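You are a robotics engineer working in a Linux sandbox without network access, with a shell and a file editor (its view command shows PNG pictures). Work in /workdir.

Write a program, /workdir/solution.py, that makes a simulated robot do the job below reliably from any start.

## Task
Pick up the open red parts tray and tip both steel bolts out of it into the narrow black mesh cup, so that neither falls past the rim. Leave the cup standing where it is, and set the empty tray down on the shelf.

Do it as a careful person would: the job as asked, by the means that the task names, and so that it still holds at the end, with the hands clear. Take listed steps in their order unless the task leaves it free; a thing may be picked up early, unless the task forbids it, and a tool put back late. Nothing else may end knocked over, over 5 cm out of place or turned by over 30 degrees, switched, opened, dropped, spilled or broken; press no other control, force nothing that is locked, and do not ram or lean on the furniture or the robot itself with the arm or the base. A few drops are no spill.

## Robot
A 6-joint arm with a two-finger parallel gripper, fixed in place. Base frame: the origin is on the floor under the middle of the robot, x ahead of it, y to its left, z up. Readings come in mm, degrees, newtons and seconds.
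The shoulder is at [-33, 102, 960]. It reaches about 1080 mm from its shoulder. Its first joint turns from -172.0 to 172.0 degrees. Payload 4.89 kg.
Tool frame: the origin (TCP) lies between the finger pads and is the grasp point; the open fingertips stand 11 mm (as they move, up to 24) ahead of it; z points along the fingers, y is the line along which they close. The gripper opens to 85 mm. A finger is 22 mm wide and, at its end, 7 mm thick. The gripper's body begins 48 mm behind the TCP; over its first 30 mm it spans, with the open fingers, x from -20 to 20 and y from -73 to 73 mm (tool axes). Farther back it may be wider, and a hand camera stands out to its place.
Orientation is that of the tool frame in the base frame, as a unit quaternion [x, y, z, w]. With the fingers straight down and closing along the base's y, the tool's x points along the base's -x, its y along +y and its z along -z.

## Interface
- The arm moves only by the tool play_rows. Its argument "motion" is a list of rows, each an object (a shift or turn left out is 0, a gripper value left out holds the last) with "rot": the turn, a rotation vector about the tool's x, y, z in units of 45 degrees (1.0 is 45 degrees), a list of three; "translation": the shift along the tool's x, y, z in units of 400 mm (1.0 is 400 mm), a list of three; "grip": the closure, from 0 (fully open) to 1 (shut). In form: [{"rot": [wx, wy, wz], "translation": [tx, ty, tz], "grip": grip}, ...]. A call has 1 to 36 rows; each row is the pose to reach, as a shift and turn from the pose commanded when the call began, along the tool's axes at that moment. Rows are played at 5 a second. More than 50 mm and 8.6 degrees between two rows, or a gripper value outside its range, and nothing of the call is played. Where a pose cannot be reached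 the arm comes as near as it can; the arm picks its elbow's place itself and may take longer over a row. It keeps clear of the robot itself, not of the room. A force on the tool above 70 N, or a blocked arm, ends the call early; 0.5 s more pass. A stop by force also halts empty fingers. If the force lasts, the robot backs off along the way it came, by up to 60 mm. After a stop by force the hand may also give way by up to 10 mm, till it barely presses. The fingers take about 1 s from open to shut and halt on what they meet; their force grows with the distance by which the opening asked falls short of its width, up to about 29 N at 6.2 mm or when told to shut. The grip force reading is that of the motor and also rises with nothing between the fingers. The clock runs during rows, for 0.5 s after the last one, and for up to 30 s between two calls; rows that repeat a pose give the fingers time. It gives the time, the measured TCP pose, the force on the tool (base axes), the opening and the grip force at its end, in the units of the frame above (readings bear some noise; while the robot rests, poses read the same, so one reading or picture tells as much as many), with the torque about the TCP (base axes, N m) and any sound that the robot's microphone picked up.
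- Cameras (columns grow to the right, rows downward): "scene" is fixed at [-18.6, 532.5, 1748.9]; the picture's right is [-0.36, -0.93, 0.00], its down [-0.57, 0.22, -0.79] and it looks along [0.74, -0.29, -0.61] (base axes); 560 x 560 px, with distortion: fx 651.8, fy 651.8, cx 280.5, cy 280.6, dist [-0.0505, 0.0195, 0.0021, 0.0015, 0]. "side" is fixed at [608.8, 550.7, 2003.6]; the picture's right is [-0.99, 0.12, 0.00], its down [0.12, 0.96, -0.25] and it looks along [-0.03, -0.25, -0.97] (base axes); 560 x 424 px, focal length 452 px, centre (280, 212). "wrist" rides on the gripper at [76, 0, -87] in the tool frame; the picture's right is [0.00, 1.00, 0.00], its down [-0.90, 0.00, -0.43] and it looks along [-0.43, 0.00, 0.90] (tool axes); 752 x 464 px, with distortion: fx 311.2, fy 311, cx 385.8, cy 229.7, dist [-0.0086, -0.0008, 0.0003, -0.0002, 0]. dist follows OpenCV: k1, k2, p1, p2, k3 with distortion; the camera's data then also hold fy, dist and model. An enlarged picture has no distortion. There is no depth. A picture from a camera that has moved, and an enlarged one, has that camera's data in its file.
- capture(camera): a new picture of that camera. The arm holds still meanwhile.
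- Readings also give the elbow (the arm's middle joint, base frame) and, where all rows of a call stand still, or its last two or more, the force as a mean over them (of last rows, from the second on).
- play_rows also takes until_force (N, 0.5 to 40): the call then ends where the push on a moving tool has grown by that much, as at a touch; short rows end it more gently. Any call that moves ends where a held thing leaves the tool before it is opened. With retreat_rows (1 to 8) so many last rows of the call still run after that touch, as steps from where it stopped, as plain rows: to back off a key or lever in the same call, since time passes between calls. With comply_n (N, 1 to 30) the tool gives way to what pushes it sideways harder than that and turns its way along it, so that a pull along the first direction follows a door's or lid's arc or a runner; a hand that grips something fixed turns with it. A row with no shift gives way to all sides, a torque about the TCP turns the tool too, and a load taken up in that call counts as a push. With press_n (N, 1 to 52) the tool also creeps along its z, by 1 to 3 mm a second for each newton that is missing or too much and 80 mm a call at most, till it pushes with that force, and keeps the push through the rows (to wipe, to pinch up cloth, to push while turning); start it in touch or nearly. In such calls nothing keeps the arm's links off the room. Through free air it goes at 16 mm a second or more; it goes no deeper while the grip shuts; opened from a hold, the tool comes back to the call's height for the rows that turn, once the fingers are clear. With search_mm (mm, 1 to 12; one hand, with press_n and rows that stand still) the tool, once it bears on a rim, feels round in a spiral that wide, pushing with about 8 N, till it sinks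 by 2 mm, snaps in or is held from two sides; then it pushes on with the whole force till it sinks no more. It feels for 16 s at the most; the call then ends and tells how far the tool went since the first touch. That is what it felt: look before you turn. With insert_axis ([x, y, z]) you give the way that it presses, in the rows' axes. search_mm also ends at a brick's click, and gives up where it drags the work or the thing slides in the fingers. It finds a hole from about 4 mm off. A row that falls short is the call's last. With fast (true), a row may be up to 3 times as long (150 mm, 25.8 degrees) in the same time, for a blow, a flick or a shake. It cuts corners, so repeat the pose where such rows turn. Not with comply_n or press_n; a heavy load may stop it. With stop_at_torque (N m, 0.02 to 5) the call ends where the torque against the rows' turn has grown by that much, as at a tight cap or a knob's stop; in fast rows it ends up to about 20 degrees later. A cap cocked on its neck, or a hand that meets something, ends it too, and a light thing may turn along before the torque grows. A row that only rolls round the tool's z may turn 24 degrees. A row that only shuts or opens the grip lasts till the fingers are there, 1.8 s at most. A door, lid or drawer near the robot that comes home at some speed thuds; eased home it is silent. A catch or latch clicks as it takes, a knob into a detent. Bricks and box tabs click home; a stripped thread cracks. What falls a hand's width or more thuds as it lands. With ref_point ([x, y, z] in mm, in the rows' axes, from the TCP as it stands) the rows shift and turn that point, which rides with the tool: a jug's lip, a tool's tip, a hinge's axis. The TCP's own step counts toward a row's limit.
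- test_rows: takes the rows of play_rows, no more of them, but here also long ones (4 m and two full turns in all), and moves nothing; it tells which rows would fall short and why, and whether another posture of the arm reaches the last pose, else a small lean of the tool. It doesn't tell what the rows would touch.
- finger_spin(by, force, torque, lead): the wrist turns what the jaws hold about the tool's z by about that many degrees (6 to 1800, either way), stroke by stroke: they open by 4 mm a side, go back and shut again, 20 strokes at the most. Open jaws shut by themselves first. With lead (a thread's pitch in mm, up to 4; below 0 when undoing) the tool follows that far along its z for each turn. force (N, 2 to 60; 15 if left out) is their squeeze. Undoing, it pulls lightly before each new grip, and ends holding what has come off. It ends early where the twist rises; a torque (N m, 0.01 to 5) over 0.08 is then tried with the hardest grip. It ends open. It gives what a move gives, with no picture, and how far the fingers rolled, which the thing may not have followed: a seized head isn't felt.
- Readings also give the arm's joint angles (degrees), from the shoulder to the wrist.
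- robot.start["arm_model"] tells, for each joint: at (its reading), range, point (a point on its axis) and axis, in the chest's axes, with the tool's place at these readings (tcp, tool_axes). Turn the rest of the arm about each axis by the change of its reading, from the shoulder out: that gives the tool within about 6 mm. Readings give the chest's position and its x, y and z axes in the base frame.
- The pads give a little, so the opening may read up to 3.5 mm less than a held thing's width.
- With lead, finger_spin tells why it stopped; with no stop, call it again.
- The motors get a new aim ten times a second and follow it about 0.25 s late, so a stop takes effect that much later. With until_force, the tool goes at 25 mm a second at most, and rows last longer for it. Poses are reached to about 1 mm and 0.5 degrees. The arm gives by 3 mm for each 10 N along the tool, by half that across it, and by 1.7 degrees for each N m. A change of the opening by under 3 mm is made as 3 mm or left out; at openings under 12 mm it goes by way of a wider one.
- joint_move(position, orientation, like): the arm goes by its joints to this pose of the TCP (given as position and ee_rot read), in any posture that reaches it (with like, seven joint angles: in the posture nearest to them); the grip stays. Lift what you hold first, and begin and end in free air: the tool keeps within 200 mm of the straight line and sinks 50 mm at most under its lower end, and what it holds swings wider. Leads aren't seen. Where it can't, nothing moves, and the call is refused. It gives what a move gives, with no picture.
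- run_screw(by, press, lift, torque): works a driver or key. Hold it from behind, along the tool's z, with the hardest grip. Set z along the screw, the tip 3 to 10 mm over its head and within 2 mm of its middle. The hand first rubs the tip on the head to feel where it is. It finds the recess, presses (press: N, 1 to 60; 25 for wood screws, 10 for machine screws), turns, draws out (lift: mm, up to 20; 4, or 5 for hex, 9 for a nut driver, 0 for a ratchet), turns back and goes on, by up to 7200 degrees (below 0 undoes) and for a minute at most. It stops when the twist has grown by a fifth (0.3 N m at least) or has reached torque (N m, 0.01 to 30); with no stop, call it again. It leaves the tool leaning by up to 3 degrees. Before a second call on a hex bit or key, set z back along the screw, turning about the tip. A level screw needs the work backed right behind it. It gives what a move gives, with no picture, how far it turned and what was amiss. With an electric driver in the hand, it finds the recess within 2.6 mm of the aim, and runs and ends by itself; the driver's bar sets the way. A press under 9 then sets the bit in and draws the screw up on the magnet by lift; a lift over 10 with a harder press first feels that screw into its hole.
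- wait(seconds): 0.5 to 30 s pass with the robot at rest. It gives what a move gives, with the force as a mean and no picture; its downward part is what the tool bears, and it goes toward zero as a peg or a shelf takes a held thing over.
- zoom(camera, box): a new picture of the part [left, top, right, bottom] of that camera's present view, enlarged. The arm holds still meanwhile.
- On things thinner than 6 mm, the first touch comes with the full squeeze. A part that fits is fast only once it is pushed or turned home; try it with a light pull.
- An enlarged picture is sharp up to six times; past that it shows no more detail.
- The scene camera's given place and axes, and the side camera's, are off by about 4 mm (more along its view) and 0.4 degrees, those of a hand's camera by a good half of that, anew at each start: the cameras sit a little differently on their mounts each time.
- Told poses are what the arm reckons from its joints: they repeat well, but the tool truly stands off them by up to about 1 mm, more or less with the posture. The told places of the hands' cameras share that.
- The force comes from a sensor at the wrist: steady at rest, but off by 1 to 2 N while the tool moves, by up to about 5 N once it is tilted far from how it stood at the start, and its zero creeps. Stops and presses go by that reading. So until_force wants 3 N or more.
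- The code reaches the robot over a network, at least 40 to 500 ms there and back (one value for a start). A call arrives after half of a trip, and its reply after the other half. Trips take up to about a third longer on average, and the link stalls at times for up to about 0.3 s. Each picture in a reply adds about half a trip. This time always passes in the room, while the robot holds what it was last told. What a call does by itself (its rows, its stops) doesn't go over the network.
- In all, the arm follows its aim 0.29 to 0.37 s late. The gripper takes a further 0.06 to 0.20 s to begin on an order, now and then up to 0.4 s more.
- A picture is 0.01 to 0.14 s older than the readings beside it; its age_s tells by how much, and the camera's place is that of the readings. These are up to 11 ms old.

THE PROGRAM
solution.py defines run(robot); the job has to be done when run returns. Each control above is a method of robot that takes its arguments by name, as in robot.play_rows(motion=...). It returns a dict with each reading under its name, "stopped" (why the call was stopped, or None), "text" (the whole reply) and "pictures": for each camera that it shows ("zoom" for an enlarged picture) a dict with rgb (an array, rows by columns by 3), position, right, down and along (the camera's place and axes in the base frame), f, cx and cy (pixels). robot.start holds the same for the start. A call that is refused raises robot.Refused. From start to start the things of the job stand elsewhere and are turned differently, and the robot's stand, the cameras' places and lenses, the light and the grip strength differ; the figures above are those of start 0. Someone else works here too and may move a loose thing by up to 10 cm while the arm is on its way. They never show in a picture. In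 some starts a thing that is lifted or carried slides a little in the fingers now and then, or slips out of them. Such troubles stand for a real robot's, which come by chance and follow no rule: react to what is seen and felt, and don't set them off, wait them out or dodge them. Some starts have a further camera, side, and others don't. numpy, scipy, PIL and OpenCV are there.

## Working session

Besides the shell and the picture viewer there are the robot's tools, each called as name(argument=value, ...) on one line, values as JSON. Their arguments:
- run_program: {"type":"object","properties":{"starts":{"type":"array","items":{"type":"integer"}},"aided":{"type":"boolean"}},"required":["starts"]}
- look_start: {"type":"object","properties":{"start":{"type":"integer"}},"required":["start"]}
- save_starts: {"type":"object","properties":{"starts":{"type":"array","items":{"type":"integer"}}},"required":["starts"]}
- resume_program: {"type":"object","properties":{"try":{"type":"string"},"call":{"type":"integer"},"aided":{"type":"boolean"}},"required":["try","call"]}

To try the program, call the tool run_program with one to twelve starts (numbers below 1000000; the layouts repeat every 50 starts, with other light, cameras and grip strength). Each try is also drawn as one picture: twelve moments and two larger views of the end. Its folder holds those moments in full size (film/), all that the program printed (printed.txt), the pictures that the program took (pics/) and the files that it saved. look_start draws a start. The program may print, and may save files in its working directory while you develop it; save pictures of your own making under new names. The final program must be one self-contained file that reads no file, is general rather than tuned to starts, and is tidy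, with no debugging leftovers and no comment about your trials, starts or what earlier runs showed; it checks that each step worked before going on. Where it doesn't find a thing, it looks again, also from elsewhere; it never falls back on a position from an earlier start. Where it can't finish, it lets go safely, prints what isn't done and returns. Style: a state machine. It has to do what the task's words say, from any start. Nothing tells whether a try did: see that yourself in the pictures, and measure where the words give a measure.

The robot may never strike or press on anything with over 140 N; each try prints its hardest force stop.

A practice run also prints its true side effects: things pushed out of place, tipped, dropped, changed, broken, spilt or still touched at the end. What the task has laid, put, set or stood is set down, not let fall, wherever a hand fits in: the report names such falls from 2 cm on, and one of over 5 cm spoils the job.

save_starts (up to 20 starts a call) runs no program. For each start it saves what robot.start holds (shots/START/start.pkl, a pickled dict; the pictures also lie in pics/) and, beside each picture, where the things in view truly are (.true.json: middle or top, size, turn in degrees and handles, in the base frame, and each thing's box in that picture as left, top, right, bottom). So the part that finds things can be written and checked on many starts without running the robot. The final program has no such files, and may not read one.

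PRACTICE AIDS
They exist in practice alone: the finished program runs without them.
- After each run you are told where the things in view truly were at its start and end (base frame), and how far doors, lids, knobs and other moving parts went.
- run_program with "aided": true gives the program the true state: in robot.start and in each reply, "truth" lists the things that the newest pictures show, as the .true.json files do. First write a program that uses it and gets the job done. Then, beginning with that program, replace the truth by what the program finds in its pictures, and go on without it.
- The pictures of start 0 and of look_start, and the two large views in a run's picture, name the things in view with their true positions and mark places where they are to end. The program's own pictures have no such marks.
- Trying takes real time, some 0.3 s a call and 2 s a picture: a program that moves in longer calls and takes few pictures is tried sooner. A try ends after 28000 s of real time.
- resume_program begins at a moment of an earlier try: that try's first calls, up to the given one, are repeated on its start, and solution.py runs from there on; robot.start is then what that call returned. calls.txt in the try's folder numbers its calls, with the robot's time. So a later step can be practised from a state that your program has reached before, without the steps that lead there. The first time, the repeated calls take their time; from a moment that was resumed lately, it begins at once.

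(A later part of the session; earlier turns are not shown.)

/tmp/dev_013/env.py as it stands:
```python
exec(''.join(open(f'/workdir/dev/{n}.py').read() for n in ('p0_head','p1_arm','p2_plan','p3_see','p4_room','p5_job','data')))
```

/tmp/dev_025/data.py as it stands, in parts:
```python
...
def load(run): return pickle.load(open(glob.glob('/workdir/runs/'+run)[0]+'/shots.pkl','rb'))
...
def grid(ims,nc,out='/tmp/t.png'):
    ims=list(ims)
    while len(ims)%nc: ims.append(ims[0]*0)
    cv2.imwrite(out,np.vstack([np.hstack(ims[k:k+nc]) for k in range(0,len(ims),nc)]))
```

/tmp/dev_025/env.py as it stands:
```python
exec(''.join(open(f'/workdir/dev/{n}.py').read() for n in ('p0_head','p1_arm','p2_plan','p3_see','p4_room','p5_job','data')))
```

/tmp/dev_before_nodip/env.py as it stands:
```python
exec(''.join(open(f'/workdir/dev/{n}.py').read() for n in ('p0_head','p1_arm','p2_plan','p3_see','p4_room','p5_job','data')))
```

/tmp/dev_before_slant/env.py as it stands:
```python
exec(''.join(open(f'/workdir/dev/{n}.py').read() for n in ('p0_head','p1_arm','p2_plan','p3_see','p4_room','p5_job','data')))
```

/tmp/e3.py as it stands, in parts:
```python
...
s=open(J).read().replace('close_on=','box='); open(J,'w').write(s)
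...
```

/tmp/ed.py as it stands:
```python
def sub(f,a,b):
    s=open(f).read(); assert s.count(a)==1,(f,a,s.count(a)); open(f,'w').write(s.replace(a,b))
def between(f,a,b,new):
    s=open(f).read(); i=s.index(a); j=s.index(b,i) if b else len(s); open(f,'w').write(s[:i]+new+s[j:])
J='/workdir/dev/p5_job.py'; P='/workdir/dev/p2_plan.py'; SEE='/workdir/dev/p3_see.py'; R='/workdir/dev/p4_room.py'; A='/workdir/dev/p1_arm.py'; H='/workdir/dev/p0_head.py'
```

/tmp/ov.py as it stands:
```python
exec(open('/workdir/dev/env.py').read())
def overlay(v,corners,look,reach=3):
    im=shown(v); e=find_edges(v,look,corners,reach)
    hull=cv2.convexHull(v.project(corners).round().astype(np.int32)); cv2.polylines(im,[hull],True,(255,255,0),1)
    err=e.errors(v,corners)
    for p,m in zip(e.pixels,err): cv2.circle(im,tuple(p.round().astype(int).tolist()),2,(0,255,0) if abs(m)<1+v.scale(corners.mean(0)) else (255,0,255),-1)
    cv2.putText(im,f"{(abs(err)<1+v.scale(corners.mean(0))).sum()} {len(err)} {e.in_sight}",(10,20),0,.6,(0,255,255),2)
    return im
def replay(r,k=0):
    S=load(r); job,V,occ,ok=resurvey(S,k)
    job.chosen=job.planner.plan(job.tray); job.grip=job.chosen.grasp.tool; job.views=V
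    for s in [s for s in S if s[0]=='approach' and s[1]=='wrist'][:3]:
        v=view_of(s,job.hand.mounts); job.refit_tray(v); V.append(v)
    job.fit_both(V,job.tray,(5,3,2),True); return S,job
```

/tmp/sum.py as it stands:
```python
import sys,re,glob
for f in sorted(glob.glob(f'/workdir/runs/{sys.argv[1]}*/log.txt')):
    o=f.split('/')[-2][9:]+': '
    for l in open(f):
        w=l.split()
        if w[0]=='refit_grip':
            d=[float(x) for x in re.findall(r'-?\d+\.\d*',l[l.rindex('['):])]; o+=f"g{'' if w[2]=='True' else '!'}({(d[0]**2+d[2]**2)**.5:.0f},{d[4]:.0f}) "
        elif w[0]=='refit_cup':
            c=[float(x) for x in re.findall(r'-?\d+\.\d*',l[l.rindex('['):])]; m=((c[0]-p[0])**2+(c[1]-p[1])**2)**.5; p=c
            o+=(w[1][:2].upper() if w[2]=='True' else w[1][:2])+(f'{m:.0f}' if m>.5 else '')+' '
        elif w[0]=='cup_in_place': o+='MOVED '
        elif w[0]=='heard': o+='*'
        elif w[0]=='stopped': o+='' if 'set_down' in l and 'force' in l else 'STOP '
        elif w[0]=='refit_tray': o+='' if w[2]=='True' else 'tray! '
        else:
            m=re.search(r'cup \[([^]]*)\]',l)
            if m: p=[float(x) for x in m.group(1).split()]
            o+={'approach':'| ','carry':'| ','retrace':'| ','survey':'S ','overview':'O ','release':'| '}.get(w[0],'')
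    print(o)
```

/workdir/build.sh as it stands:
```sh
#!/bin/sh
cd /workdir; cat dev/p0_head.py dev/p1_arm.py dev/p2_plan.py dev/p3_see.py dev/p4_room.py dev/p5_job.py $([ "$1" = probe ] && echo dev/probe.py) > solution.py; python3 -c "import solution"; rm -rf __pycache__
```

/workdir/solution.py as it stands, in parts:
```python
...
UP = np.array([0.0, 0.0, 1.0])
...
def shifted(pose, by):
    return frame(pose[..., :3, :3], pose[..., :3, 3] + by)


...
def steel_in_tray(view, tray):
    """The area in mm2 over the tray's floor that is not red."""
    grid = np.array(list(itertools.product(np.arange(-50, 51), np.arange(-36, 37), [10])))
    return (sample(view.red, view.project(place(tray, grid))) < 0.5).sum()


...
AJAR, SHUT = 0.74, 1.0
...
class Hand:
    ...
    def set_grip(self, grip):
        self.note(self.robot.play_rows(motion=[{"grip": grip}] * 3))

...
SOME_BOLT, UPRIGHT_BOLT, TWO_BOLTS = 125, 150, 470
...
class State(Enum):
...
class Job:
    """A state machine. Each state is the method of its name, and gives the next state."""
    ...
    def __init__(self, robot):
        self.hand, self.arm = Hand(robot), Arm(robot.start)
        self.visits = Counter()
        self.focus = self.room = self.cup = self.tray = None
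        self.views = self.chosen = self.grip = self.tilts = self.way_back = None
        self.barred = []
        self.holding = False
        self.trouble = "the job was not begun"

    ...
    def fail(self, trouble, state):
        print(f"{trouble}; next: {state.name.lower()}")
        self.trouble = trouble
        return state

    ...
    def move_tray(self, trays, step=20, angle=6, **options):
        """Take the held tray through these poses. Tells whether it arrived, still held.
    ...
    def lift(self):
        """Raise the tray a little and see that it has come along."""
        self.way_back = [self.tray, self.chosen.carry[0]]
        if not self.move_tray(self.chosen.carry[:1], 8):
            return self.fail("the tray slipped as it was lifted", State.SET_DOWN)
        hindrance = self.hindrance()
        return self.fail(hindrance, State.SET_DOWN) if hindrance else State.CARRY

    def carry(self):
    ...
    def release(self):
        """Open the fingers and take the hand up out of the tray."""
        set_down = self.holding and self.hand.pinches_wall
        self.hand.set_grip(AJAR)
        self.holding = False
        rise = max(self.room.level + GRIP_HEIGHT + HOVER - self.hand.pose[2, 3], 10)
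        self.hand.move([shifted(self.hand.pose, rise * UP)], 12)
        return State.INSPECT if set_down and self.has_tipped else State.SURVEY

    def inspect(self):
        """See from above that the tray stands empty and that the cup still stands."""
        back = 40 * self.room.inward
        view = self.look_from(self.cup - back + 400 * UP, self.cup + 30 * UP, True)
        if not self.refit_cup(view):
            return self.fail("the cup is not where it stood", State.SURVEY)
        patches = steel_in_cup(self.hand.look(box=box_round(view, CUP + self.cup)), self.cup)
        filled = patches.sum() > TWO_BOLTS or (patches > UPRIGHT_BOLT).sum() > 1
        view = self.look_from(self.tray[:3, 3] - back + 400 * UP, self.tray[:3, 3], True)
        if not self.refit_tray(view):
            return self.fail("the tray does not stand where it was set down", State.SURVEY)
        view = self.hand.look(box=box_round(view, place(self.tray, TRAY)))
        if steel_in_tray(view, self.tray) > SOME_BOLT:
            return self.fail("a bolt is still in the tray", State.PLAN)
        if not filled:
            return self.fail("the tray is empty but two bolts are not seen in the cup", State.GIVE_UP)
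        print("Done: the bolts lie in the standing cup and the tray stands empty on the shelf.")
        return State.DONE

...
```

```bash
cd /workdir; python3 - <<'E'
exec(open('/tmp/ed.py').read())
sub(J,'''        self.holding = False
        self.trouble''','''        self.holding = self.fallen = self.emptied = False
        self.trouble''')
sub(J,'''            return self.fail("the tray slipped as it was lifted", State.SET_DOWN)
''','''            return self.fail("the tray slipped as it was lifted", State.SET_DOWN)
        if self.emptied:
            return State.SET_DOWN
''')
sub(J,'''        """Raise the tray a little and see that it has come along."""''','''        """Raise the tray a little and see that it has come along. An empty one goes down again."""''')
sub(J,'''        set_down = self.holding and self.hand.pinches_wall
        self.hand.set_grip(AJAR)
''','''        set_down = self.holding and self.hand.pinches_wall
        if self.holding:
            self.fallen = not set_down
        self.hand.set_grip(AJAR)
''')
sub(J,'''        if steel_in_tray(view, self.tray) > SOME_BOLT:
''','''        self.emptied = steel_in_tray(view, self.tray) < SOME_BOLT
        if not self.emptied:
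''')
sub(J,'''        print("Done: the bolts''','''        if self.fallen:
            return self.fail("the tray slipped out of the fingers and was not set down", State.PLAN)
        print("Done: the bolts''')
E
./build.sh probe; diff /tmp/solution_029.py solution.py | head -50
```

```text
923c923
<         self.holding = False
---
>         self.holding = self.fallen = self.emptied = False
1159c1159
<         """Raise the tray a little and see that it has come along."""
---
>         """Raise the tray a little and see that it has come along. An empty one goes down again."""
1162a1163,1164
>         if self.emptied:
>             return State.SET_DOWN
1226a1229,1230
>         if self.holding:
>             self.fallen = not set_down
1245c1249,1250
<         if steel_in_tray(view, self.tray) > SOME_BOLT:
---
>         self.emptied = steel_in_tray(view, self.tray) < SOME_BOLT
>         if not self.emptied:
1248a1254,1255
>         if self.fallen:
>             return self.fail("the tray slipped out of the fingers and was not set down", State.PLAN)
1264a1272,1320
> 
> 
> import pickle
> LAST=[None]; _fit=fit_outlines; _gc=guess_cup
> def fit_outlines(*a):
>     out=_fit(*a); LAST[0]=[c[0].tolist() for c in out[1].values()]; return out
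> def guess_cup(*a):
>     out=_gc(*a); LAST[0]=(a[0][0].camera,round(float(out[1]),2)); return out
> class Probe:
>     def __init__(s,robot):
>         s.robot=robot; s.start=robot.start; s.Refused=robot.Refused; s.shots=[('start','all',robot.start)]; s.rd=robot.start; s.tag=''; s.truth={}; s.lines=[]; s.note(robot.start)
>     def note(s,r):
>         if 'position' in r: s.rd=r
>         for t in r.get('truth',[]):
>             if t['name'] in('pen pot','red parts tray') or 'bolt' in t['name']: s.truth[t['name']]=t
>         if r.get('heard'): s.lines.append(f"heard {r['heard']} in {s.tag} {s.rd['t']}")
>         if r.get('stopped'): s.lines.append(f"stopped in {s.tag} {s.rd['t']} {r['stopped'][:70]}")
>         return r
>     def play_rows(s,**k): return s.note(s.robot.play_rows(**k))
>     def wait(s,**k): return s.note(s.robot.wait(**k))
>     def capture(s,camera): r=s.note(s.robot.capture(camera=camera)); s.shots.append((s.tag,camera,{**s.rd,**r})); return r
>     def zoom(s,camera,box): r=s.note(s.robot.zoom(camera=camera,box=box)); s.shots.append((s.tag,'zoom',{**s.rd,**r})); return r
> def run(robot):
>     np.set_printoptions(suppress=True,precision=1,linewidth=200)
>     p=Probe(robot); job=Job(p)
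>     def wrapstate(name):
>         f=getattr(job,name)
```

run_program(starts=[39,89,139,38])

```text
start 39: the program ran to its end; ended at 127 s after 54 calls; force stops 0; side effects: none; picture: runs/031_start39/film.png
truly, at the start (base frame, mm): red parts tray middle [694.0, 408.0, 944.0], turned -88.0 degrees; pen pot middle [807.0, 264.0, 967.0], turned -58.0 degrees; medium hex bolt middle [695.0, 408.0, 929.0], turned -91.0 degrees; short hex bolt middle [690.0, 375.0, 929.0], turned 86.0 degrees
truly, at the end (base frame, mm): red parts tray middle [694.0, 409.0, 944.0], turned -88.0 degrees; pen pot middle [807.0, 264.0, 967.0], turned -58.0 degrees; medium hex bolt middle [809.0, 281.0, 929.0], turned 65.0 degrees; short hex bolt middle [817.0, 249.0, 929.0], turned 137.0 degrees; rivet set box middle [637.0, 643.0, 1018.0], turned -45.0 degrees; hand wheel middle [594.0, 255.0, 835.0], turned to 0.0 degrees (shut 0.0, open 360.0); short hammer middle [494.0, 553.0, 935.0], turned -45.0 degrees; bit case snap lid middle [530.0, 650.0, 969.0], turned to -0.0 degrees (shut 0.0, open 100.0); red bit case middle [531.0, 652.0, 941.0], turned -45.0 degrees
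truly, parts that move: bit case snap lid turns from 0 (shut) to 100 (open) degrees: -0 at the start, -0 to -0 on the way, -0 at the end; hand wheel turns from 0 (shut) to 360 (open) degrees: 0 at the start, 0 to 0 on the way, 0 at the end
plan 0.2 1 1 s45 push[0. 0. 0.] b260 at[-56.2   7. ] z[ 0.   0.8 -0.6] cam0.8
Done: the bolts lie in the standing cup and the tray stands empty on the shelf.

start 89: the program ran to its end; ended at 206 s after 82 calls; force stops 0; side effects: none; picture: runs/031_start89/film.png
truly, at the start (base frame, mm): red parts tray middle [694.0, 408.0, 944.0], turned -88.0 degrees; pen pot middle [807.0, 264.0, 967.0], turned -58.0 degrees; medium hex bolt middle [695.0, 408.0, 929.0], turned -91.0 degrees; short hex bolt middle [690.0, 375.0, 929.0], turned 86.0 degrees
truly, at the end (base frame, mm): red parts tray middle [694.0, 409.0, 944.0], turned -89.0 degrees; pen pot middle [812.0, 263.0, 967.0], turned -52.0 degrees; medium hex bolt middle [817.0, 252.0, 936.0], turned 111.0 degrees; short hex bolt middle [827.0, 262.0, 929.0], turned 49.0 degrees; rivet set box middle [637.0, 643.0, 1018.0], turned -45.0 degrees; hand wheel middle [594.0, 255.0, 835.0], turned to 0.0 degrees (shut 0.0, open 360.0); short hammer middle [494.0, 553.0, 935.0], turned -45.0 degrees; bit case snap lid middle [530.0, 650.0, 969.0], turned to -0.0 degrees (shut 0.0, open 100.0); red bit case middle [531.0, 652.0, 941.0], turned -45.0 degrees
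truly, parts that move: bit case snap lid turns from 0 (shut) to 100 (open) degrees: -0 at the start, -0 to -0 on the way, -0 at the end; hand wheel turns from 0 (shut) to 360 (open) degrees: 0 at the start, 0 to 0 on the way, 0 at the end
plan 0.2 1 1 s45 push[0. 0. 0.] b260 at[-56.2   7. ] z[ 0.   0.8 -0.6] cam0.8
the tray is not seen in its place in the fingers; next: set_down
plan 0.2 1 1 s45 push[0. 0. 0.] b260 at[-56.2   7. ] z[ 0.   0.8 -0.6] cam0.8
Done: the bolts lie in the standing cup and the tray stands empty on the shelf.

start 139: the program ran to its end; ended at 123 s after 54 calls; force stops 0; side effects: none; picture: runs/031_start139/film.png
truly, at the start (base frame, mm): red parts tray middle [694.0, 408.0, 944.0], turned -88.0 degrees; pen pot middle [807.0, 264.0, 967.0], turned -58.0 degrees; medium hex bolt middle [695.0, 408.0, 929.0], turned -91.0 degrees; short hex bolt middle [690.0, 375.0, 929.0], turned 86.0 degrees
truly, at the end (base frame, mm): red parts tray middle [694.0, 408.0, 944.0], turned -88.0 degrees; pen pot middle [806.0, 261.0, 967.0], turned -59.0 degrees; medium hex bolt middle [818.0, 272.0, 929.0], turned 7.0 degrees; short hex bolt middle [792.0, 262.0, 929.0], turned -32.0 degrees; rivet set box middle [637.0, 643.0, 1018.0], turned -45.0 degrees; hand wheel middle [594.0, 255.0, 835.0], turned to 0.0 degrees (shut 0.0, open 360.0); short hammer middle [494.0, 553.0, 935.0], turned -45.0 degrees; bit case snap lid middle [530.0, 650.0, 969.0], turned to -0.0 degrees (shut 0.0, open 100.0); red bit case middle [531.0, 652.0, 941.0], turned -45.0 degrees
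truly, parts that move: bit case snap lid turns from 0 (shut) to 100 (open) degrees: -0 at the start, -0 to -0 on the way, -0 at the end; hand wheel turns from 0 (shut) to 360 (open) degrees: 0 at the start, 0 to 0 on the way, 0 at the end
plan 0.2 1 1 s45 push[0. 0. 0.] b260 at[-56.2   7. ] z[ 0.   0.8 -0.6] cam0.8
Done: the bolts lie in the standing cup and the tray stands empty on the shelf.

start 38: the program ran to its end; ended at 165 s after 86 calls; force stops 0; side effects: none; picture: runs/031_start38/film.png
truly, at the start (base frame, mm): red parts tray middle [654.0, 383.0, 944.0], turned -65.0 degrees; pen pot middle [863.0, 310.0, 967.0], turned 45.0 degrees; medium hex bolt middle [655.0, 383.0, 929.0], turned -68.0 degrees; short hex bolt middle [663.0, 350.0, 929.0], turned 109.0 degrees
truly, at the end (base frame, mm): red parts tray middle [655.0, 385.0, 944.0], turned -65.0 degrees; pen pot middle [865.0, 310.0, 967.0], turned 44.0 degrees; medium hex bolt middle [846.0, 316.0, 947.0], turned -129.0 degrees; short hex bolt middle [875.0, 297.0, 929.0], turned 135.0 degrees; rivet set box middle [602.0, 607.0, 1018.0], turned -45.0 degrees; short hammer middle [458.0, 517.0, 935.0], turned -45.0 degrees; bit case snap lid middle [494.0, 615.0, 969.0], turned to -0.0 degrees (shut 0.0, open 100.0); hand wheel middle [559.0, 219.0, 835.0], turned to 0.0 degrees (shut 0.0, open 360.0); red bit case middle [496.0, 616.0, 941.0], turned -45.0 degrees
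truly, parts that move: bit case snap lid turns from 0 (shut) to 100 (open) degrees: -0 at the start, -0 to -0 on the way, -0 at the end; hand wheel turns from 0 (shut) to 360 (open) degrees: 0 at the start, 0 to 0 on the way, 0 at the end
plan 0.4 -1 -1 s50 push[0.4 0.  0. ] b140 at[ 0.  41.1] z[-0.8  0.  -0.6] cam0.8
the tray is not seen in its place in the fingers; next: set_down
plan 0.4 -1 -1 s50 push[1.3 0.  0. ] b140 at[ 0.  41.1] z[-0.8  0.  -0.6] cam0.8
Done: the bolts lie in the standing cup and the tray stands empty on the shelf.
```

```bash
cd /workdir; python3 /tmp/sum.py 031; ./build.sh probe; cat >> solution.py <<'E'
_sd=Job.set_down
def _drop(self):
    if self.has_tipped and not getattr(self,'_d',0):
        self._d=1
        self.move_tray(np.array([shifted(self.tray,12*UP)]))
        self.hand.set_grip(AJAR)
    return _sd(self)
Job.set_down=_drop
E
```

```text
139: O S WR WR | g(2,-0) WR | g(2,-0) WR g(2,-0) WR g(2,-0) WR g(1,-1) WR3 *g(1,-0) WR g(1,-1) WR | g(1,-0) WR7 g(1,-0) | WR 
38: O S wr SC wr SC | g!(17,0) g!(17,-0) wr SC g!(16,-0) | S wr SC wr SC | g(0,-1) wr SC | g(6,-2) WR g(7,-2) WR g(6,-2) WR g(6,-1) WR3 *g(6,-1) WR g(7,-1) WR | g(7,-7) wr SC g(7,-6) | WR 
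39: O S WR WR | g(0,-0) WR | g(1,-0) WR g(0,-0) WR g(1,-1) WR3 g(1,-0) WR g(0,-4) WR3 *g(0,-4) WR | g(1,-4) WR8 g(1,-4) | WR 
89: O S WR WR | g!(0,-0) g!(0,-0) WR g!(0,-0) | S WR WR | g(0,0) WR | g(4,-4) WR g(4,-4) WR g(3,-4) WR g(3,-4) WR4 g(3,-4) WR g(3,-4) WR | g(3,-4) WR8 g(2,-4) | WR 
```

run_program(starts=[39,12], aided=true)

```text
start 39: the program ran to its end; ended at 195 s after 85 calls; force stops 0; side effects: none; picture: runs/032_start39/film.png
truly, at the start (base frame, mm): red parts tray middle [694.0, 408.0, 944.0], turned -88.0 degrees; pen pot middle [807.0, 264.0, 967.0], turned -58.0 degrees; medium hex bolt middle [695.0, 408.0, 929.0], turned -91.0 degrees; short hex bolt middle [690.0, 375.0, 929.0], turned 86.0 degrees
truly, at the end (base frame, mm): red parts tray middle [693.0, 409.0, 944.0], turned -88.0 degrees; pen pot middle [806.0, 261.0, 967.0], turned -58.0 degrees; medium hex bolt middle [817.0, 263.0, 929.0], turned 152.0 degrees; short hex bolt middle [797.0, 272.0, 929.0], turned 177.0 degrees; rivet set box middle [637.0, 643.0, 1018.0], turned -45.0 degrees; hand wheel middle [594.0, 255.0, 835.0], turned to 0.0 degrees (shut 0.0, open 360.0); short hammer middle [494.0, 553.0, 935.0], turned -45.0 degrees; bit case snap lid middle [530.0, 650.0, 969.0], turned to -0.0 degrees (shut 0.0, open 100.0); red bit case middle [531.0, 652.0, 941.0], turned -45.0 degrees
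truly, parts that move: bit case snap lid turns from 0 (shut) to 100 (open) degrees: -0 at the start, -0 to -0 on the way, -0 at the end; hand wheel turns from 0 (shut) to 360 (open) degrees: 0 at the start, 0 to 0 on the way, 0 at the end
plan 0.2 1 1 s45 push[0. 0. 0.] b260 at[-56.2   7. ] z[ 0.   0.8 -0.6] cam0.8
the tray slipped out of the fingers and was not set down; next: plan
plan 0.2 1 1 s45 push[0. 0. 0.] b260 at[-56.2   7. ] z[ 0.   0.8 -0.6] cam0.8
Done: the bolts lie in the standing cup and the tray stands empty on the shelf.

start 12: the program ran to its end; ended at 180 s after 84 calls; force stops 0; side effects: none; picture: runs/032_start12/film.png
truly, at the start (base frame, mm): red parts tray middle [738.0, 447.0, 944.0], turned 151.0 degrees; pen pot middle [879.0, 478.0, 967.0], turned -161.0 degrees; medium hex bolt middle [737.0, 446.0, 929.0], turned 148.0 degrees; short hex bolt middle [712.0, 468.0, 929.0], turned -36.0 degrees
truly, at the end (base frame, mm): red parts tray middle [737.0, 450.0, 944.0], turned 151.0 degrees; pen pot middle [878.0, 480.0, 967.0], turned -161.0 degrees; medium hex bolt middle [875.0, 469.0, 929.0], turned -80.0 degrees; short hex bolt middle [870.0, 472.0, 938.0], turned -98.0 degrees; rivet set box middle [672.0, 678.0, 1018.0], turned -45.0 degrees; hand wheel middle [629.0, 290.0, 835.0], turned to 0.0 degrees (shut 0.0, open 360.0); short hammer middle [529.0, 588.0, 935.0], turned -45.0 degrees; bit case snap lid middle [565.0, 686.0, 969.0], turned to -0.0 degrees (shut 0.0, open 100.0); red bit case middle [566.0, 687.0, 941.0], turned -45.0 degrees
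truly, parts that move: bit case snap lid turns from 0 (shut) to 100 (open) degrees: -0 at the start, -0 to -0 on the way, -0 at the end; hand wheel turns from 0 (shut) to 360 (open) degrees: 0 at the start, 0 to 0 on the way, 0 at the end
plan 6.5 -1 -1 s83 push[8.9 4.  0. ] b150 at[56.2  2. ] z[-0.  -0.8 -0.6] cam0.8
the tray slipped out of the fingers and was not set down; next: plan
plan 6.4 -1 -1 s83 push[8.3 3.3 0. ] b150 at[56.2  2. ] z[-0.  -0.8 -0.6] cam0.8
Done: the bolts lie in the standing cup and the tray stands empty on the shelf.
```

```bash
cd /workdir; ./build.sh; python3 /tmp/sum.py 032; tail -22 runs/032_start39/log.txt | cut -c1-100
```

```text
12: O S WR WR | g(2,0) WR | g(1,0) wr SC g(1,0) WR g(2,0) WR g(2,1) WR g(1,1) WR g(1,1) WR | | S WR WR WR | g(2,-0) WR g(1,-0) | WR 
39: O S WR WR | g(0,-0) WR | g(1,-4) WR g(1,-4) WR g(1,-4) WR3 g(2,-4) WR g(1,-4) WR3 *g(2,-4) WR | | S WR WR WR | g(2,-1) WR g(2,-0) | WR 
survey t=129.3 w=21.9 ff=0.0 cup [805.5 260.  917.5] tray [691.6 409.1 917.5] -88.0 room 44.9 688 95
   refit_cup wrist True [[99, 99]] [805.5 260.  917.5]
   refit_tray wrist True [[141, 142]]
inspect t=138.6 w=21.9 ff=0.0 cup [805.5 260.  917.5] tray [692.  409.  917.4] -87.9 | ERR tray [ 0.
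plan t=138.6 w=21.9 ff=0.0 cup [805.5 260.  917.5] tray [692.  409.  917.4] -87.9 plan 0.2 1 1 s45 p
   refit_tray wrist True [[64, 64]]
   refit_cup wrist True [[134, 139]] [805.5 260.  917.5]
   refit_tray wrist True [[87, 87]]
   refit_cup wrist True [[86, 90]] [805.5 260.  917.5]
   refit_tray wrist True [[102, 102]]
approach t=162.7 w=21.9 ff=0.0 cup [805.5 260.  917.5] tray [690.9 409.  917.7] -88.1 | ERR tray [-1
grasp t=165.0 w=3.2 ff=21.2 cup [805.5 260.  917.5] tray [690.9 409.  917.7] -88.1 | ERR tray [-0.3 
lift t=167.0 w=3.2 ff=20.7 cup [805.5 260.  917.5] tray [690.9 409.  917.7] -88.1 | ERR tray [-0.6 -
   refit_grip wrist True [[84, 84]] [ 2.4 -0.1 -0.2 -0.1 -0.6 -0.1]
   refit_cup wrist True [[61, 65]] [805.5 260.  917.5]
stopped in set_down 171.9 stopped in row 11: the force on the tool changed by as much as was ask
   refit_grip wrist True [[83, 83]] [ 2.1 -0.1 -0.4 -0.2 -0.5 -0.1]
set_down t=171.9 w=3.2 ff=20.8 cup [805.5 260.  917.5] tray [690.9 409.  917.7] -88.1 | ERR tray [-1
release t=176.6 w=21.9 ff=0.2 cup [805.5 260.  917.5] tray [690.9 409.  917.7] -88.1 | ERR tray [-2.
   refit_cup wrist True [[99, 99]] [805.5 260.  917.5]
   refit_tray wrist True [[141, 142]]
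inspect t=194.1 w=21.9 ff=0.2 cup [805.5 260.  917.5] tray [692.6 408.5 917.6] -87.8 | ERR tray [-0.
```

```bash
cd /workdir; cat > /tmp/a.py <<'E'
exec(open('/tmp/ov.py').read())
S=load('031_start89')
A=[s for s in S if s[0] in('lift','set_down') and s[1]=='wrist'][:4]
grid([cv2.resize(s[2]['pictures']['wrist']['rgb'][...,::-1],(500,308)) for s in A],2)
print([(s[0],s[2]['position'],s[2]['width']) for s in A])
E
python3 /tmp/a.py; sed -n 8,18p runs/031_start89/log.txt | cut -c1-120; grep -c Probe solution.py
```

```text
[('lift', [698.1, 465.3, 989.9], 2.7), ('set_down', [698.1, 465.3, 989.9], 2.7), ('set_down', [699.2, 465.1, 989.8], 2.7), ('lift', [700.0, 466.5, 990.4], 3.1)]
   refit_cup wrist True [[86, 89]] [807.8 264.3 916.9]
   refit_tray wrist True [[105, 105]]
approach t=59.8 w=22.5 ff=0.0 cup [807.5 264.4 916.8] tray [694.2 408.9 916.8] -88.1
grasp t=62.9 w=3.1 ff=30.0 cup [807.5 264.4 916.8] tray [694.2 408.9 916.8] -88.1
   refit_grip wrist False [[35, 71]] [-0.  0. -0.  0. -0. -0.]
lift t=65.1 w=2.7 ff=29.0 cup [807.5 264.4 916.8] tray [694.2 408.9 916.8] -88.1
   refit_grip wrist False [[35, 71]] [-0.  0. -0.  0. -0. -0.]
   refit_cup wrist True [[73, 74]] [807.5 264.4 916.8]
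stopped in set_down 69.3 stopped in row 3: the force on the tool changed by as much as was aske
   refit_grip wrist False [[35, 71]] [-0.  0. -0.  0. -0. -0.]
set_down t=69.3 w=2.7 ff=29.2 cup [807.5 264.4 916.8] tray [694.2 408.9 916.8] -88.1
0
```

View /tmp/t.png

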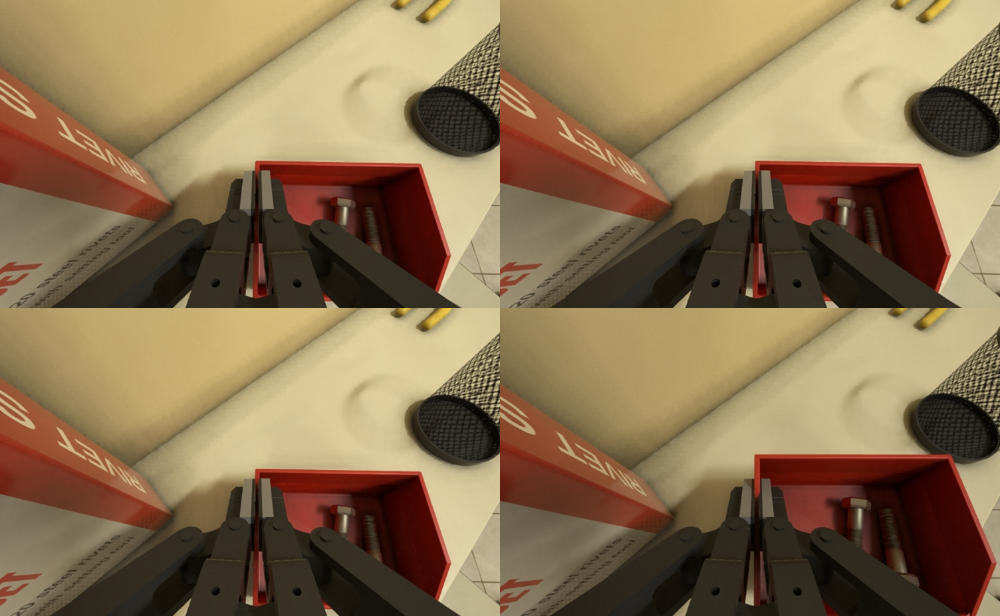

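run_program(starts=[5117,6204,7331,8458,9585,10712,44,45,46,47,48,49])

```text
start 5117: the program ran to its end; ended at 119 s after 56 calls; force stops 0; side effects: none; picture: runs/033_start5117/film.png
truly, at the start (base frame, mm): red parts tray middle [628.0, 367.0, 944.0], turned -65.0 degrees; pen pot middle [791.0, 305.0, 967.0], turned 113.0 degrees; medium hex bolt middle [630.0, 368.0, 929.0], turned -68.0 degrees; short hex bolt middle [638.0, 335.0, 929.0], turned 108.0 degrees
truly, at the end (base frame, mm): red parts tray middle [628.0, 368.0, 944.0], turned -65.0 degrees; pen pot middle [786.0, 308.0, 967.0], turned 110.0 degrees; medium hex bolt middle [784.0, 316.0, 947.0], turned -66.0 degrees; short hex bolt middle [791.0, 295.0, 929.0], turned 112.0 degrees; rivet set box middle [637.0, 572.0, 1018.0], turned -45.0 degrees; short hammer middle [494.0, 482.0, 935.0], turned -45.0 degrees; bit case snap lid middle [530.0, 580.0, 969.0], turned to -0.0 degrees (shut 0.0, open 100.0); red bit case middle [531.0, 581.0, 941.0], turned -45.0 degrees; hand wheel middle [594.0, 184.0, 835.0], turned to 0.0 degrees (shut 0.0, open 360.0); long measuring tape middle [388.0, 609.0, 950.0], turned 35.0 degrees
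truly, parts that move: bit case snap lid turns from 0 (shut) to 100 (open) degrees: -0 at the start, -0 to -0 on the way, -0 at the end; hand wheel turns from 0 (shut) to 360 (open) degrees: 0 at the start, 0 to 0 on the way, 0 at the end
Done: the bolts lie in the standing cup and the tray stands empty on the shelf.

start 6204: the program ran to its end; ended at 111 s after 61 calls; force stops 0; side effects: none; picture: runs/033_start6204/film.png
truly, at the start (base frame, mm): red parts tray middle [660.0, 402.0, 944.0], turned -86.0 degrees; pen pot middle [968.0, 154.0, 967.0], turned 48.0 degrees; medium hex bolt middle [662.0, 402.0, 929.0], turned -89.0 degrees; short hex bolt middle [657.0, 368.0, 929.0], turned 87.0 degrees
truly, at the end (base frame, mm): red parts tray middle [660.0, 402.0, 944.0], turned -86.0 degrees; pen pot middle [964.0, 155.0, 967.0], turned 48.0 degrees; medium hex bolt middle [970.0, 148.0, 929.0], turned 159.0 degrees; short hex bolt middle [967.0, 174.0, 936.0], turned 93.0 degrees; rivet set box middle [673.0, 607.0, 1018.0], turned -45.0 degrees; short hammer middle [529.0, 518.0, 935.0], turned -45.0 degrees; bit case snap lid middle [565.0, 615.0, 969.0], turned to -0.0 degrees (shut 0.0, open 100.0); red bit case middle [566.0, 617.0, 941.0], turned -45.0 degrees; hand wheel middle [629.0, 219.0, 835.0], turned to 0.0 degrees (shut 0.0, open 360.0); long measuring tape middle [424.0, 644.0, 950.0], turned 35.0 degrees
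truly, parts that move: bit case snap lid turns from 0 (shut) to 100 (open) degrees: -0 at the start, -0 to -0 on the way, -0 at the end; hand wheel turns from 0 (shut) to 360 (open) degrees: 0 at the start, 0 to 0 on the way, 0 at the end
Done: the bolts lie in the standing cup and the tray stands empty on the shelf.

start 7331: the program ran to its end; ended at 105 s after 57 calls; force stops 0; side effects: none; picture: runs/033_start7331/film.png
truly, at the start (base frame, mm): red parts tray middle [686.0, 408.0, 944.0], turned -150.0 degrees; pen pot middle [828.0, 216.0, 967.0], turned -145.0 degrees; medium hex bolt middle [687.0, 407.0, 929.0], turned -153.0 degrees; short hex bolt middle [655.0, 396.0, 929.0], turned 24.0 degrees
truly, at the end (base frame, mm): red parts tray middle [687.0, 408.0, 944.0], turned -150.0 degrees; pen pot middle [830.0, 214.0, 967.0], turned -145.0 degrees; medium hex bolt middle [832.0, 214.0, 929.0], turned 84.0 degrees; short hex bolt middle [835.0, 198.0, 934.0], turned 79.0 degrees; rivet set box middle [673.0, 607.0, 1018.0], turned -45.0 degrees; short hammer middle [529.0, 518.0, 935.0], turned -45.0 degrees; bit case snap lid middle [565.0, 615.0, 969.0], turned to -0.0 degrees (shut 0.0, open 100.0); red bit case middle [566.0, 617.0, 941.0], turned -45.0 degrees; hand wheel middle [629.0, 219.0, 835.0], turned to 0.0 degrees (shut 0.0, open 360.0); long measuring tape middle [424.0, 644.0, 950.0], turned 35.0 degrees
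truly, parts that move: bit case snap lid turns from 0 (shut) to 100 (open) degrees: -0 at the start, -0 to -0 on the way, -0 at the end; hand wheel turns from 0 (shut) to 360 (open) degrees: 0 at the start, 0 to 0 on the way, 0 at the end
Done: the bolts lie in the standing cup and the tray stands empty on the shelf.

start 8458: the program ran to its end; ended at 157 s after 80 calls; force stops 0; side effects: none; picture: runs/033_start8458/film.png
truly, at the start (base frame, mm): red parts tray middle [778.0, 434.0, 944.0], turned -37.0 degrees; pen pot middle [938.0, 304.0, 967.0], turned -176.0 degrees; medium hex bolt middle [779.0, 435.0, 929.0], turned -40.0 degrees; short hex bolt middle [801.0, 410.0, 929.0], turned 137.0 degrees
truly, at the end (base frame, mm): red parts tray middle [796.0, 430.0, 944.0], turned -35.0 degrees; pen pot middle [938.0, 307.0, 967.0], turned -175.0 degrees; medium hex bolt middle [939.0, 311.0, 939.0], turned -31.0 degrees; short hex bolt middle [941.0, 308.0, 929.0], turned 93.0 degrees; rivet set box middle [708.0, 642.0, 1018.0], turned -45.0 degrees; bit case snap lid middle [601.0, 650.0, 969.0], turned to -0.0 degrees (shut 0.0, open 100.0); short hammer middle [565.0, 553.0, 935.0], turned -45.0 degrees; hand wheel middle [665.0, 255.0, 835.0], turned to 0.0 degrees (shut 0.0, open 360.0); red bit case middle [602.0, 652.0, 941.0], turned -45.0 degrees
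truly, parts that move: bit case snap lid turns from 0 (shut) to 100 (open) degrees: -0 at the start, -0 to -0 on the way, -0 at the end; hand wheel turns from 0 (shut) to 360 (open) degrees: 0 at the start, 0 to 0 on the way, 0 at the end
the tray slipped or met something on the way back; next: set_down
the tray slipped out of the fingers and was not set down; next: plan
Done: the bolts lie in the standing cup and the tray stands empty on the shelf.

start 9585: the program ran to its end; ended at 115 s after 66 calls; force stops 0; side effects: none; picture: runs/033_start9585/film.png
truly, at the start (base frame, mm): red parts tray middle [840.0, 402.0, 944.0], turned -67.0 degrees; pen pot middle [775.0, 249.0, 967.0], turned -148.0 degrees; medium hex bolt middle [841.0, 402.0, 929.0], turned -70.0 degrees; short hex bolt middle [848.0, 369.0, 929.0], turned 106.0 degrees
truly, at the end (base frame, mm): red parts tray middle [841.0, 403.0, 944.0], turned -67.0 degrees; pen pot middle [776.0, 248.0, 967.0], turned -148.0 degrees; medium hex bolt middle [778.0, 265.0, 930.0], turned -114.0 degrees; short hex bolt middle [764.0, 254.0, 934.0], turned 177.0 degrees; rivet set box middle [673.0, 607.0, 1018.0], turned -45.0 degrees; hand wheel middle [629.0, 219.0, 835.0], turned to 0.0 degrees (shut 0.0, open 360.0); bit case snap lid middle [565.0, 615.0, 969.0], turned to -0.0 degrees (shut 0.0, open 100.0); short hammer middle [529.0, 518.0, 935.0], turned -45.0 degrees; pliers middle [1077.0, 157.0, 926.0], turned -45.0 degrees; red bit case middle [566.0, 617.0, 941.0], turned -45.0 degrees
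truly, parts that move: bit case snap lid turns from 0 (shut) to 100 (open) degrees: -0 at the start, -0 to -0 on the way, -0 at the end; hand wheel turns from 0 (shut) to 360 (open) degrees: 0 at the start, 0 to 0 on the way, 0 at the end
the tray is empty but two bolts are not seen in the cup; next: give_up
Not finished: the tray is empty but two bolts are not seen in the cup; the result is not confirmed.

start 10712: the program ran to its end; ended at 108 s after 54 calls; force stops 0; side effects: none; picture: runs/033_start10712/film.png
truly, at the start (base frame, mm): red parts tray middle [738.0, 447.0, 944.0], turned 151.0 degrees; pen pot middle [879.0, 478.0, 967.0], turned -161.0 degrees; medium hex bolt middle [737.0, 446.0, 929.0], turned 148.0 degrees; short hex bolt middle [712.0, 468.0, 929.0], turned -36.0 degrees
truly, at the end (base frame, mm): red parts tray middle [738.0, 447.0, 944.0], turned 150.0 degrees; pen pot middle [868.0, 484.0, 967.0], turned -160.0 degrees; medium hex bolt middle [869.0, 476.0, 929.0], turned 85.0 degrees; short hex bolt middle [874.0, 500.0, 929.0], turned -121.0 degrees; rivet set box middle [672.0, 678.0, 1018.0], turned -45.0 degrees; hand wheel middle [629.0, 290.0, 835.0], turned to 0.0 degrees (shut 0.0, open 360.0); short hammer middle [529.0, 588.0, 935.0], turned -45.0 degrees; bit case snap lid middle [565.0, 686.0, 969.0], turned to -0.0 degrees (shut 0.0, open 100.0); red bit case middle [566.0, 687.0, 941.0], turned -45.0 degrees
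truly, parts that move: hand wheel turns from 0 (shut) to 360 (open) degrees: 0 at the start, 0 to 0 on the way, 0 at the end; bit case snap lid turns from 0 (shut) to 100 (open) degrees: -0 at the start, -0 to -0 on the way, -0 at the end
Done: the bolts lie in the standing cup and the tray stands empty on the shelf.

start 44: the program ran to its end; ended at 122 s after 54 calls; force stops 0; side effects: none; picture: runs/033_start44/film.png
truly, at the start (base frame, mm): red parts tray middle [677.0, 402.0, 944.0], turned -36.0 degrees; pen pot middle [807.0, 348.0, 967.0], turned 154.0 degrees; medium hex bolt middle [678.0, 403.0, 929.0], turned -39.0 degrees; short hex bolt middle [701.0, 378.0, 929.0], turned 138.0 degrees
truly, at the end (base frame, mm): red parts tray middle [678.0, 402.0, 944.0], turned -36.0 degrees; pen pot middle [803.0, 348.0, 967.0], turned 153.0 degrees; medium hex bolt middle [812.0, 346.0, 929.0], turned 163.0 degrees; short hex bolt middle [803.0, 358.0, 929.0], turned -52.0 degrees; rivet set box middle [673.0, 607.0, 1018.0], turned -45.0 degrees; short hammer middle [529.0, 518.0, 935.0], turned -45.0 degrees; bit case snap lid middle [565.0, 615.0, 969.0], turned to -0.0 degrees (shut 0.0, open 100.0); red bit case middle [566.0, 617.0, 941.0], turned -45.0 degrees; hand wheel middle [629.0, 219.0, 835.0], turned to 0.0 degrees (shut 0.0, open 360.0); long measuring tape middle [424.0, 644.0, 950.0], turned 35.0 degrees
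truly, parts that move: bit case snap lid turns from 0 (shut) to 100 (open) degrees: -0 at the start, -0 to -0 on the way, -0 at the end; hand wheel turns from 0 (shut) to 360 (open) degrees: 0 at the start, 0 to 0 on the way, 0 at the end
Done: the bolts lie in the standing cup and the tray stands empty on the shelf.

start 45: the program ran to its end; ended at 112 s after 56 calls; force stops 0; side effects: none; picture: runs/033_start45/film.png
truly, at the start (base frame, mm): red parts tray middle [632.0, 432.0, 944.0], turned 46.0 degrees; pen pot middle [729.0, 306.0, 967.0], turned -141.0 degrees; medium hex bolt middle [631.0, 433.0, 929.0], turned 43.0 degrees; short hex bolt middle [659.0, 452.0, 929.0], turned -140.0 degrees
truly, at the end (base frame, mm): red parts tray middle [632.0, 432.0, 944.0], turned 46.0 degrees; pen pot middle [730.0, 306.0, 967.0], turned -142.0 degrees; medium hex bolt middle [735.0, 313.0, 938.0], turned -73.0 degrees; short hex bolt middle [749.0, 308.0, 930.0], turned -120.0 degrees; rivet set box middle [566.0, 643.0, 1018.0], turned -45.0 degrees; short hammer middle [423.0, 553.0, 935.0], turned -45.0 degrees; bit case snap lid middle [459.0, 650.0, 969.0], turned to -0.0 degrees (shut 0.0, open 100.0); hand wheel middle [523.0, 255.0, 835.0], turned to 0.0 degrees (shut 0.0, open 360.0); red bit case middle [460.0, 652.0, 941.0], turned -45.0 degrees
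truly, parts that move: bit case snap lid turns from 0 (shut) to 100 (open) degrees: -0 at the start, -0 to -0 on the way, -0 at the end; hand wheel turns from 0 (shut) to 360 (open) degrees: 0 at the start, 0 to 0 on the way, 0 at the end
Done: the bolts lie in the standing cup and the tray stands empty on the shelf.

start 46: the program ran to its end; ended at 118 s after 53 calls; force stops 0; side effects: none; picture: runs/033_start46/film.png
truly, at the start (base frame, mm): red parts tray middle [686.0, 403.0, 944.0], turned 119.0 degrees; pen pot middle [864.0, 244.0, 967.0], turned 173.0 degrees; medium hex bolt middle [685.0, 402.0, 929.0], turned 116.0 degrees; short hex bolt middle [675.0, 434.0, 929.0], turned -67.0 degrees
truly, at the end (base frame, mm): red parts tray middle [686.0, 403.0, 944.0], turned 119.0 degrees; pen pot middle [861.0, 248.0, 967.0], turned 172.0 degrees; medium hex bolt middle [855.0, 231.0, 929.0], turned 73.0 degrees; short hex bolt middle [863.0, 260.0, 929.0], turned -101.0 degrees; rivet set box middle [637.0, 643.0, 1018.0], turned -45.0 degrees; hand wheel middle [594.0, 255.0, 835.0], turned to 0.0 degrees (shut 0.0, open 360.0); short hammer middle [494.0, 553.0, 935.0], turned -45.0 degrees; bit case snap lid middle [530.0, 650.0, 969.0], turned to -0.0 degrees (shut 0.0, open 100.0); red bit case middle [531.0, 652.0, 941.0], turned -45.0 degrees
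truly, parts that move: bit case snap lid turns from 0 (shut) to 100 (open) degrees: -0 at the start, -0 to -0 on the way, -0 at the end; hand wheel turns from 0 (shut) to 360 (open) degrees: 0 at the start, 0 to 0 on the way, 0 at the end
Done: the bolts lie in the standing cup and the tray stands empty on the shelf.

start 47: the program ran to its end; ended at 128 s after 59 calls; force stops 0; side effects: none; picture: runs/033_start47/film.png
truly, at the start (base frame, mm): red parts tray middle [705.0, 432.0, 944.0], turned -153.0 degrees; pen pot middle [829.0, 375.0, 967.0], turned 178.0 degrees; medium hex bolt middle [706.0, 431.0, 929.0], turned -156.0 degrees; short hex bolt middle [673.0, 422.0, 929.0], turned 20.0 degrees
truly, at the end (base frame, mm): red parts tray middle [705.0, 433.0, 944.0], turned -154.0 degrees; pen pot middle [828.0, 376.0, 967.0], turned 179.0 degrees; medium hex bolt middle [836.0, 391.0, 929.0], turned 50.0 degrees; short hex bolt middle [805.0, 378.0, 945.0], turned 80.0 degrees; rivet set box middle [602.0, 607.0, 1018.0], turned -45.0 degrees; bit case snap lid middle [494.0, 615.0, 969.0], turned to -0.0 degrees (shut 0.0, open 100.0); short hammer middle [458.0, 517.0, 935.0], turned -45.0 degrees; red bit case middle [496.0, 616.0, 941.0], turned -45.0 degrees; hand wheel middle [559.0, 219.0, 835.0], turned to 0.0 degrees (shut 0.0, open 360.0)
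truly, parts that move: bit case snap lid turns from 0 (shut) to 100 (open) degrees: -0 at the start, -0 to -0 on the way, -0 at the end; hand wheel turns from 0 (shut) to 360 (open) degrees: 0 at the start, 0 to 0 on the way, 0 at the end
Done: the bolts lie in the standing cup and the tray stands empty on the shelf.

start 48: the program ran to its end; ended at 112 s after 52 calls; force stops 0; side effects: none; picture: runs/033_start48/film.png
truly, at the start (base frame, mm): red parts tray middle [684.0, 360.0, 944.0], turned -38.0 degrees; pen pot middle [848.0, 253.0, 967.0], turned -138.0 degrees; medium hex bolt middle [685.0, 361.0, 929.0], turned -41.0 degrees; short hex bolt middle [707.0, 336.0, 929.0], turned 136.0 degrees
truly, at the end (base frame, mm): red parts tray middle [684.0, 360.0, 944.0], turned -37.0 degrees; pen pot middle [848.0, 265.0, 967.0], turned -142.0 degrees; medium hex bolt middle [850.0, 273.0, 929.0], turned 75.0 degrees; short hex bolt middle [858.0, 248.0, 929.0], turned -44.0 degrees; hand wheel middle [594.0, 255.0, 835.0], turned to 0.0 degrees (shut 0.0, open 360.0); rivet set box middle [637.0, 643.0, 1018.0], turned -45.0 degrees; short hammer middle [494.0, 553.0, 935.0], turned -45.0 degrees; bit case snap lid middle [530.0, 650.0, 969.0], turned to -0.0 degrees (shut 0.0, open 100.0)
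truly, parts that move: bit case snap lid turns from 0 (shut) to 100 (open) degrees: -0 at the start, -0 to -0 on the way, -0 at the end; hand wheel turns from 0 (shut) to 360 (open) degrees: 0 at the start, 0 to 0 on the way, 0 at the end
Done: the bolts lie in the standing cup and the tray stands empty on the shelf.

start 49: the program ran to its end; ended at 138 s after 56 calls; force stops 0; side effects: none; picture: runs/033_start49/film.png
truly, at the start (base frame, mm): red parts tray middle [609.0, 456.0, 944.0], turned 111.0 degrees; pen pot middle [861.0, 412.0, 967.0], turned 113.0 degrees; medium hex bolt middle [607.0, 456.0, 929.0], turned 108.0 degrees; short hex bolt middle [602.0, 489.0, 929.0], turned -76.0 degrees
truly, at the end (base frame, mm): red parts tray middle [609.0, 457.0, 944.0], turned 111.0 degrees; pen pot middle [859.0, 413.0, 967.0], turned 114.0 degrees; medium hex bolt middle [861.0, 416.0, 929.0], turned 96.0 degrees; short hex bolt middle [844.0, 419.0, 937.0], turned 158.0 degrees; rivet set box middle [602.0, 678.0, 1018.0], turned -45.0 degrees; short hammer middle [458.0, 588.0, 935.0], turned -45.0 degrees; bit case snap lid middle [494.0, 686.0, 969.0], turned to -0.0 degrees (shut 0.0, open 100.0); hand wheel middle [559.0, 290.0, 835.0], turned to 0.0 degrees (shut 0.0, open 360.0); red bit case middle [496.0, 687.0, 941.0], turned -45.0 degrees
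truly, parts that move: bit case snap lid turns from 0 (shut) to 100 (open) degrees: -0 at the start, -0 to -0 on the way, -0 at the end; hand wheel turns from 0 (shut) to 360 (open) degrees: 0 at the start, 0 to 0 on the way, 0 at the end
there is no room to tip further; next: retrace
Done: the bolts lie in the standing cup and the tray stands empty on the shelf.
```

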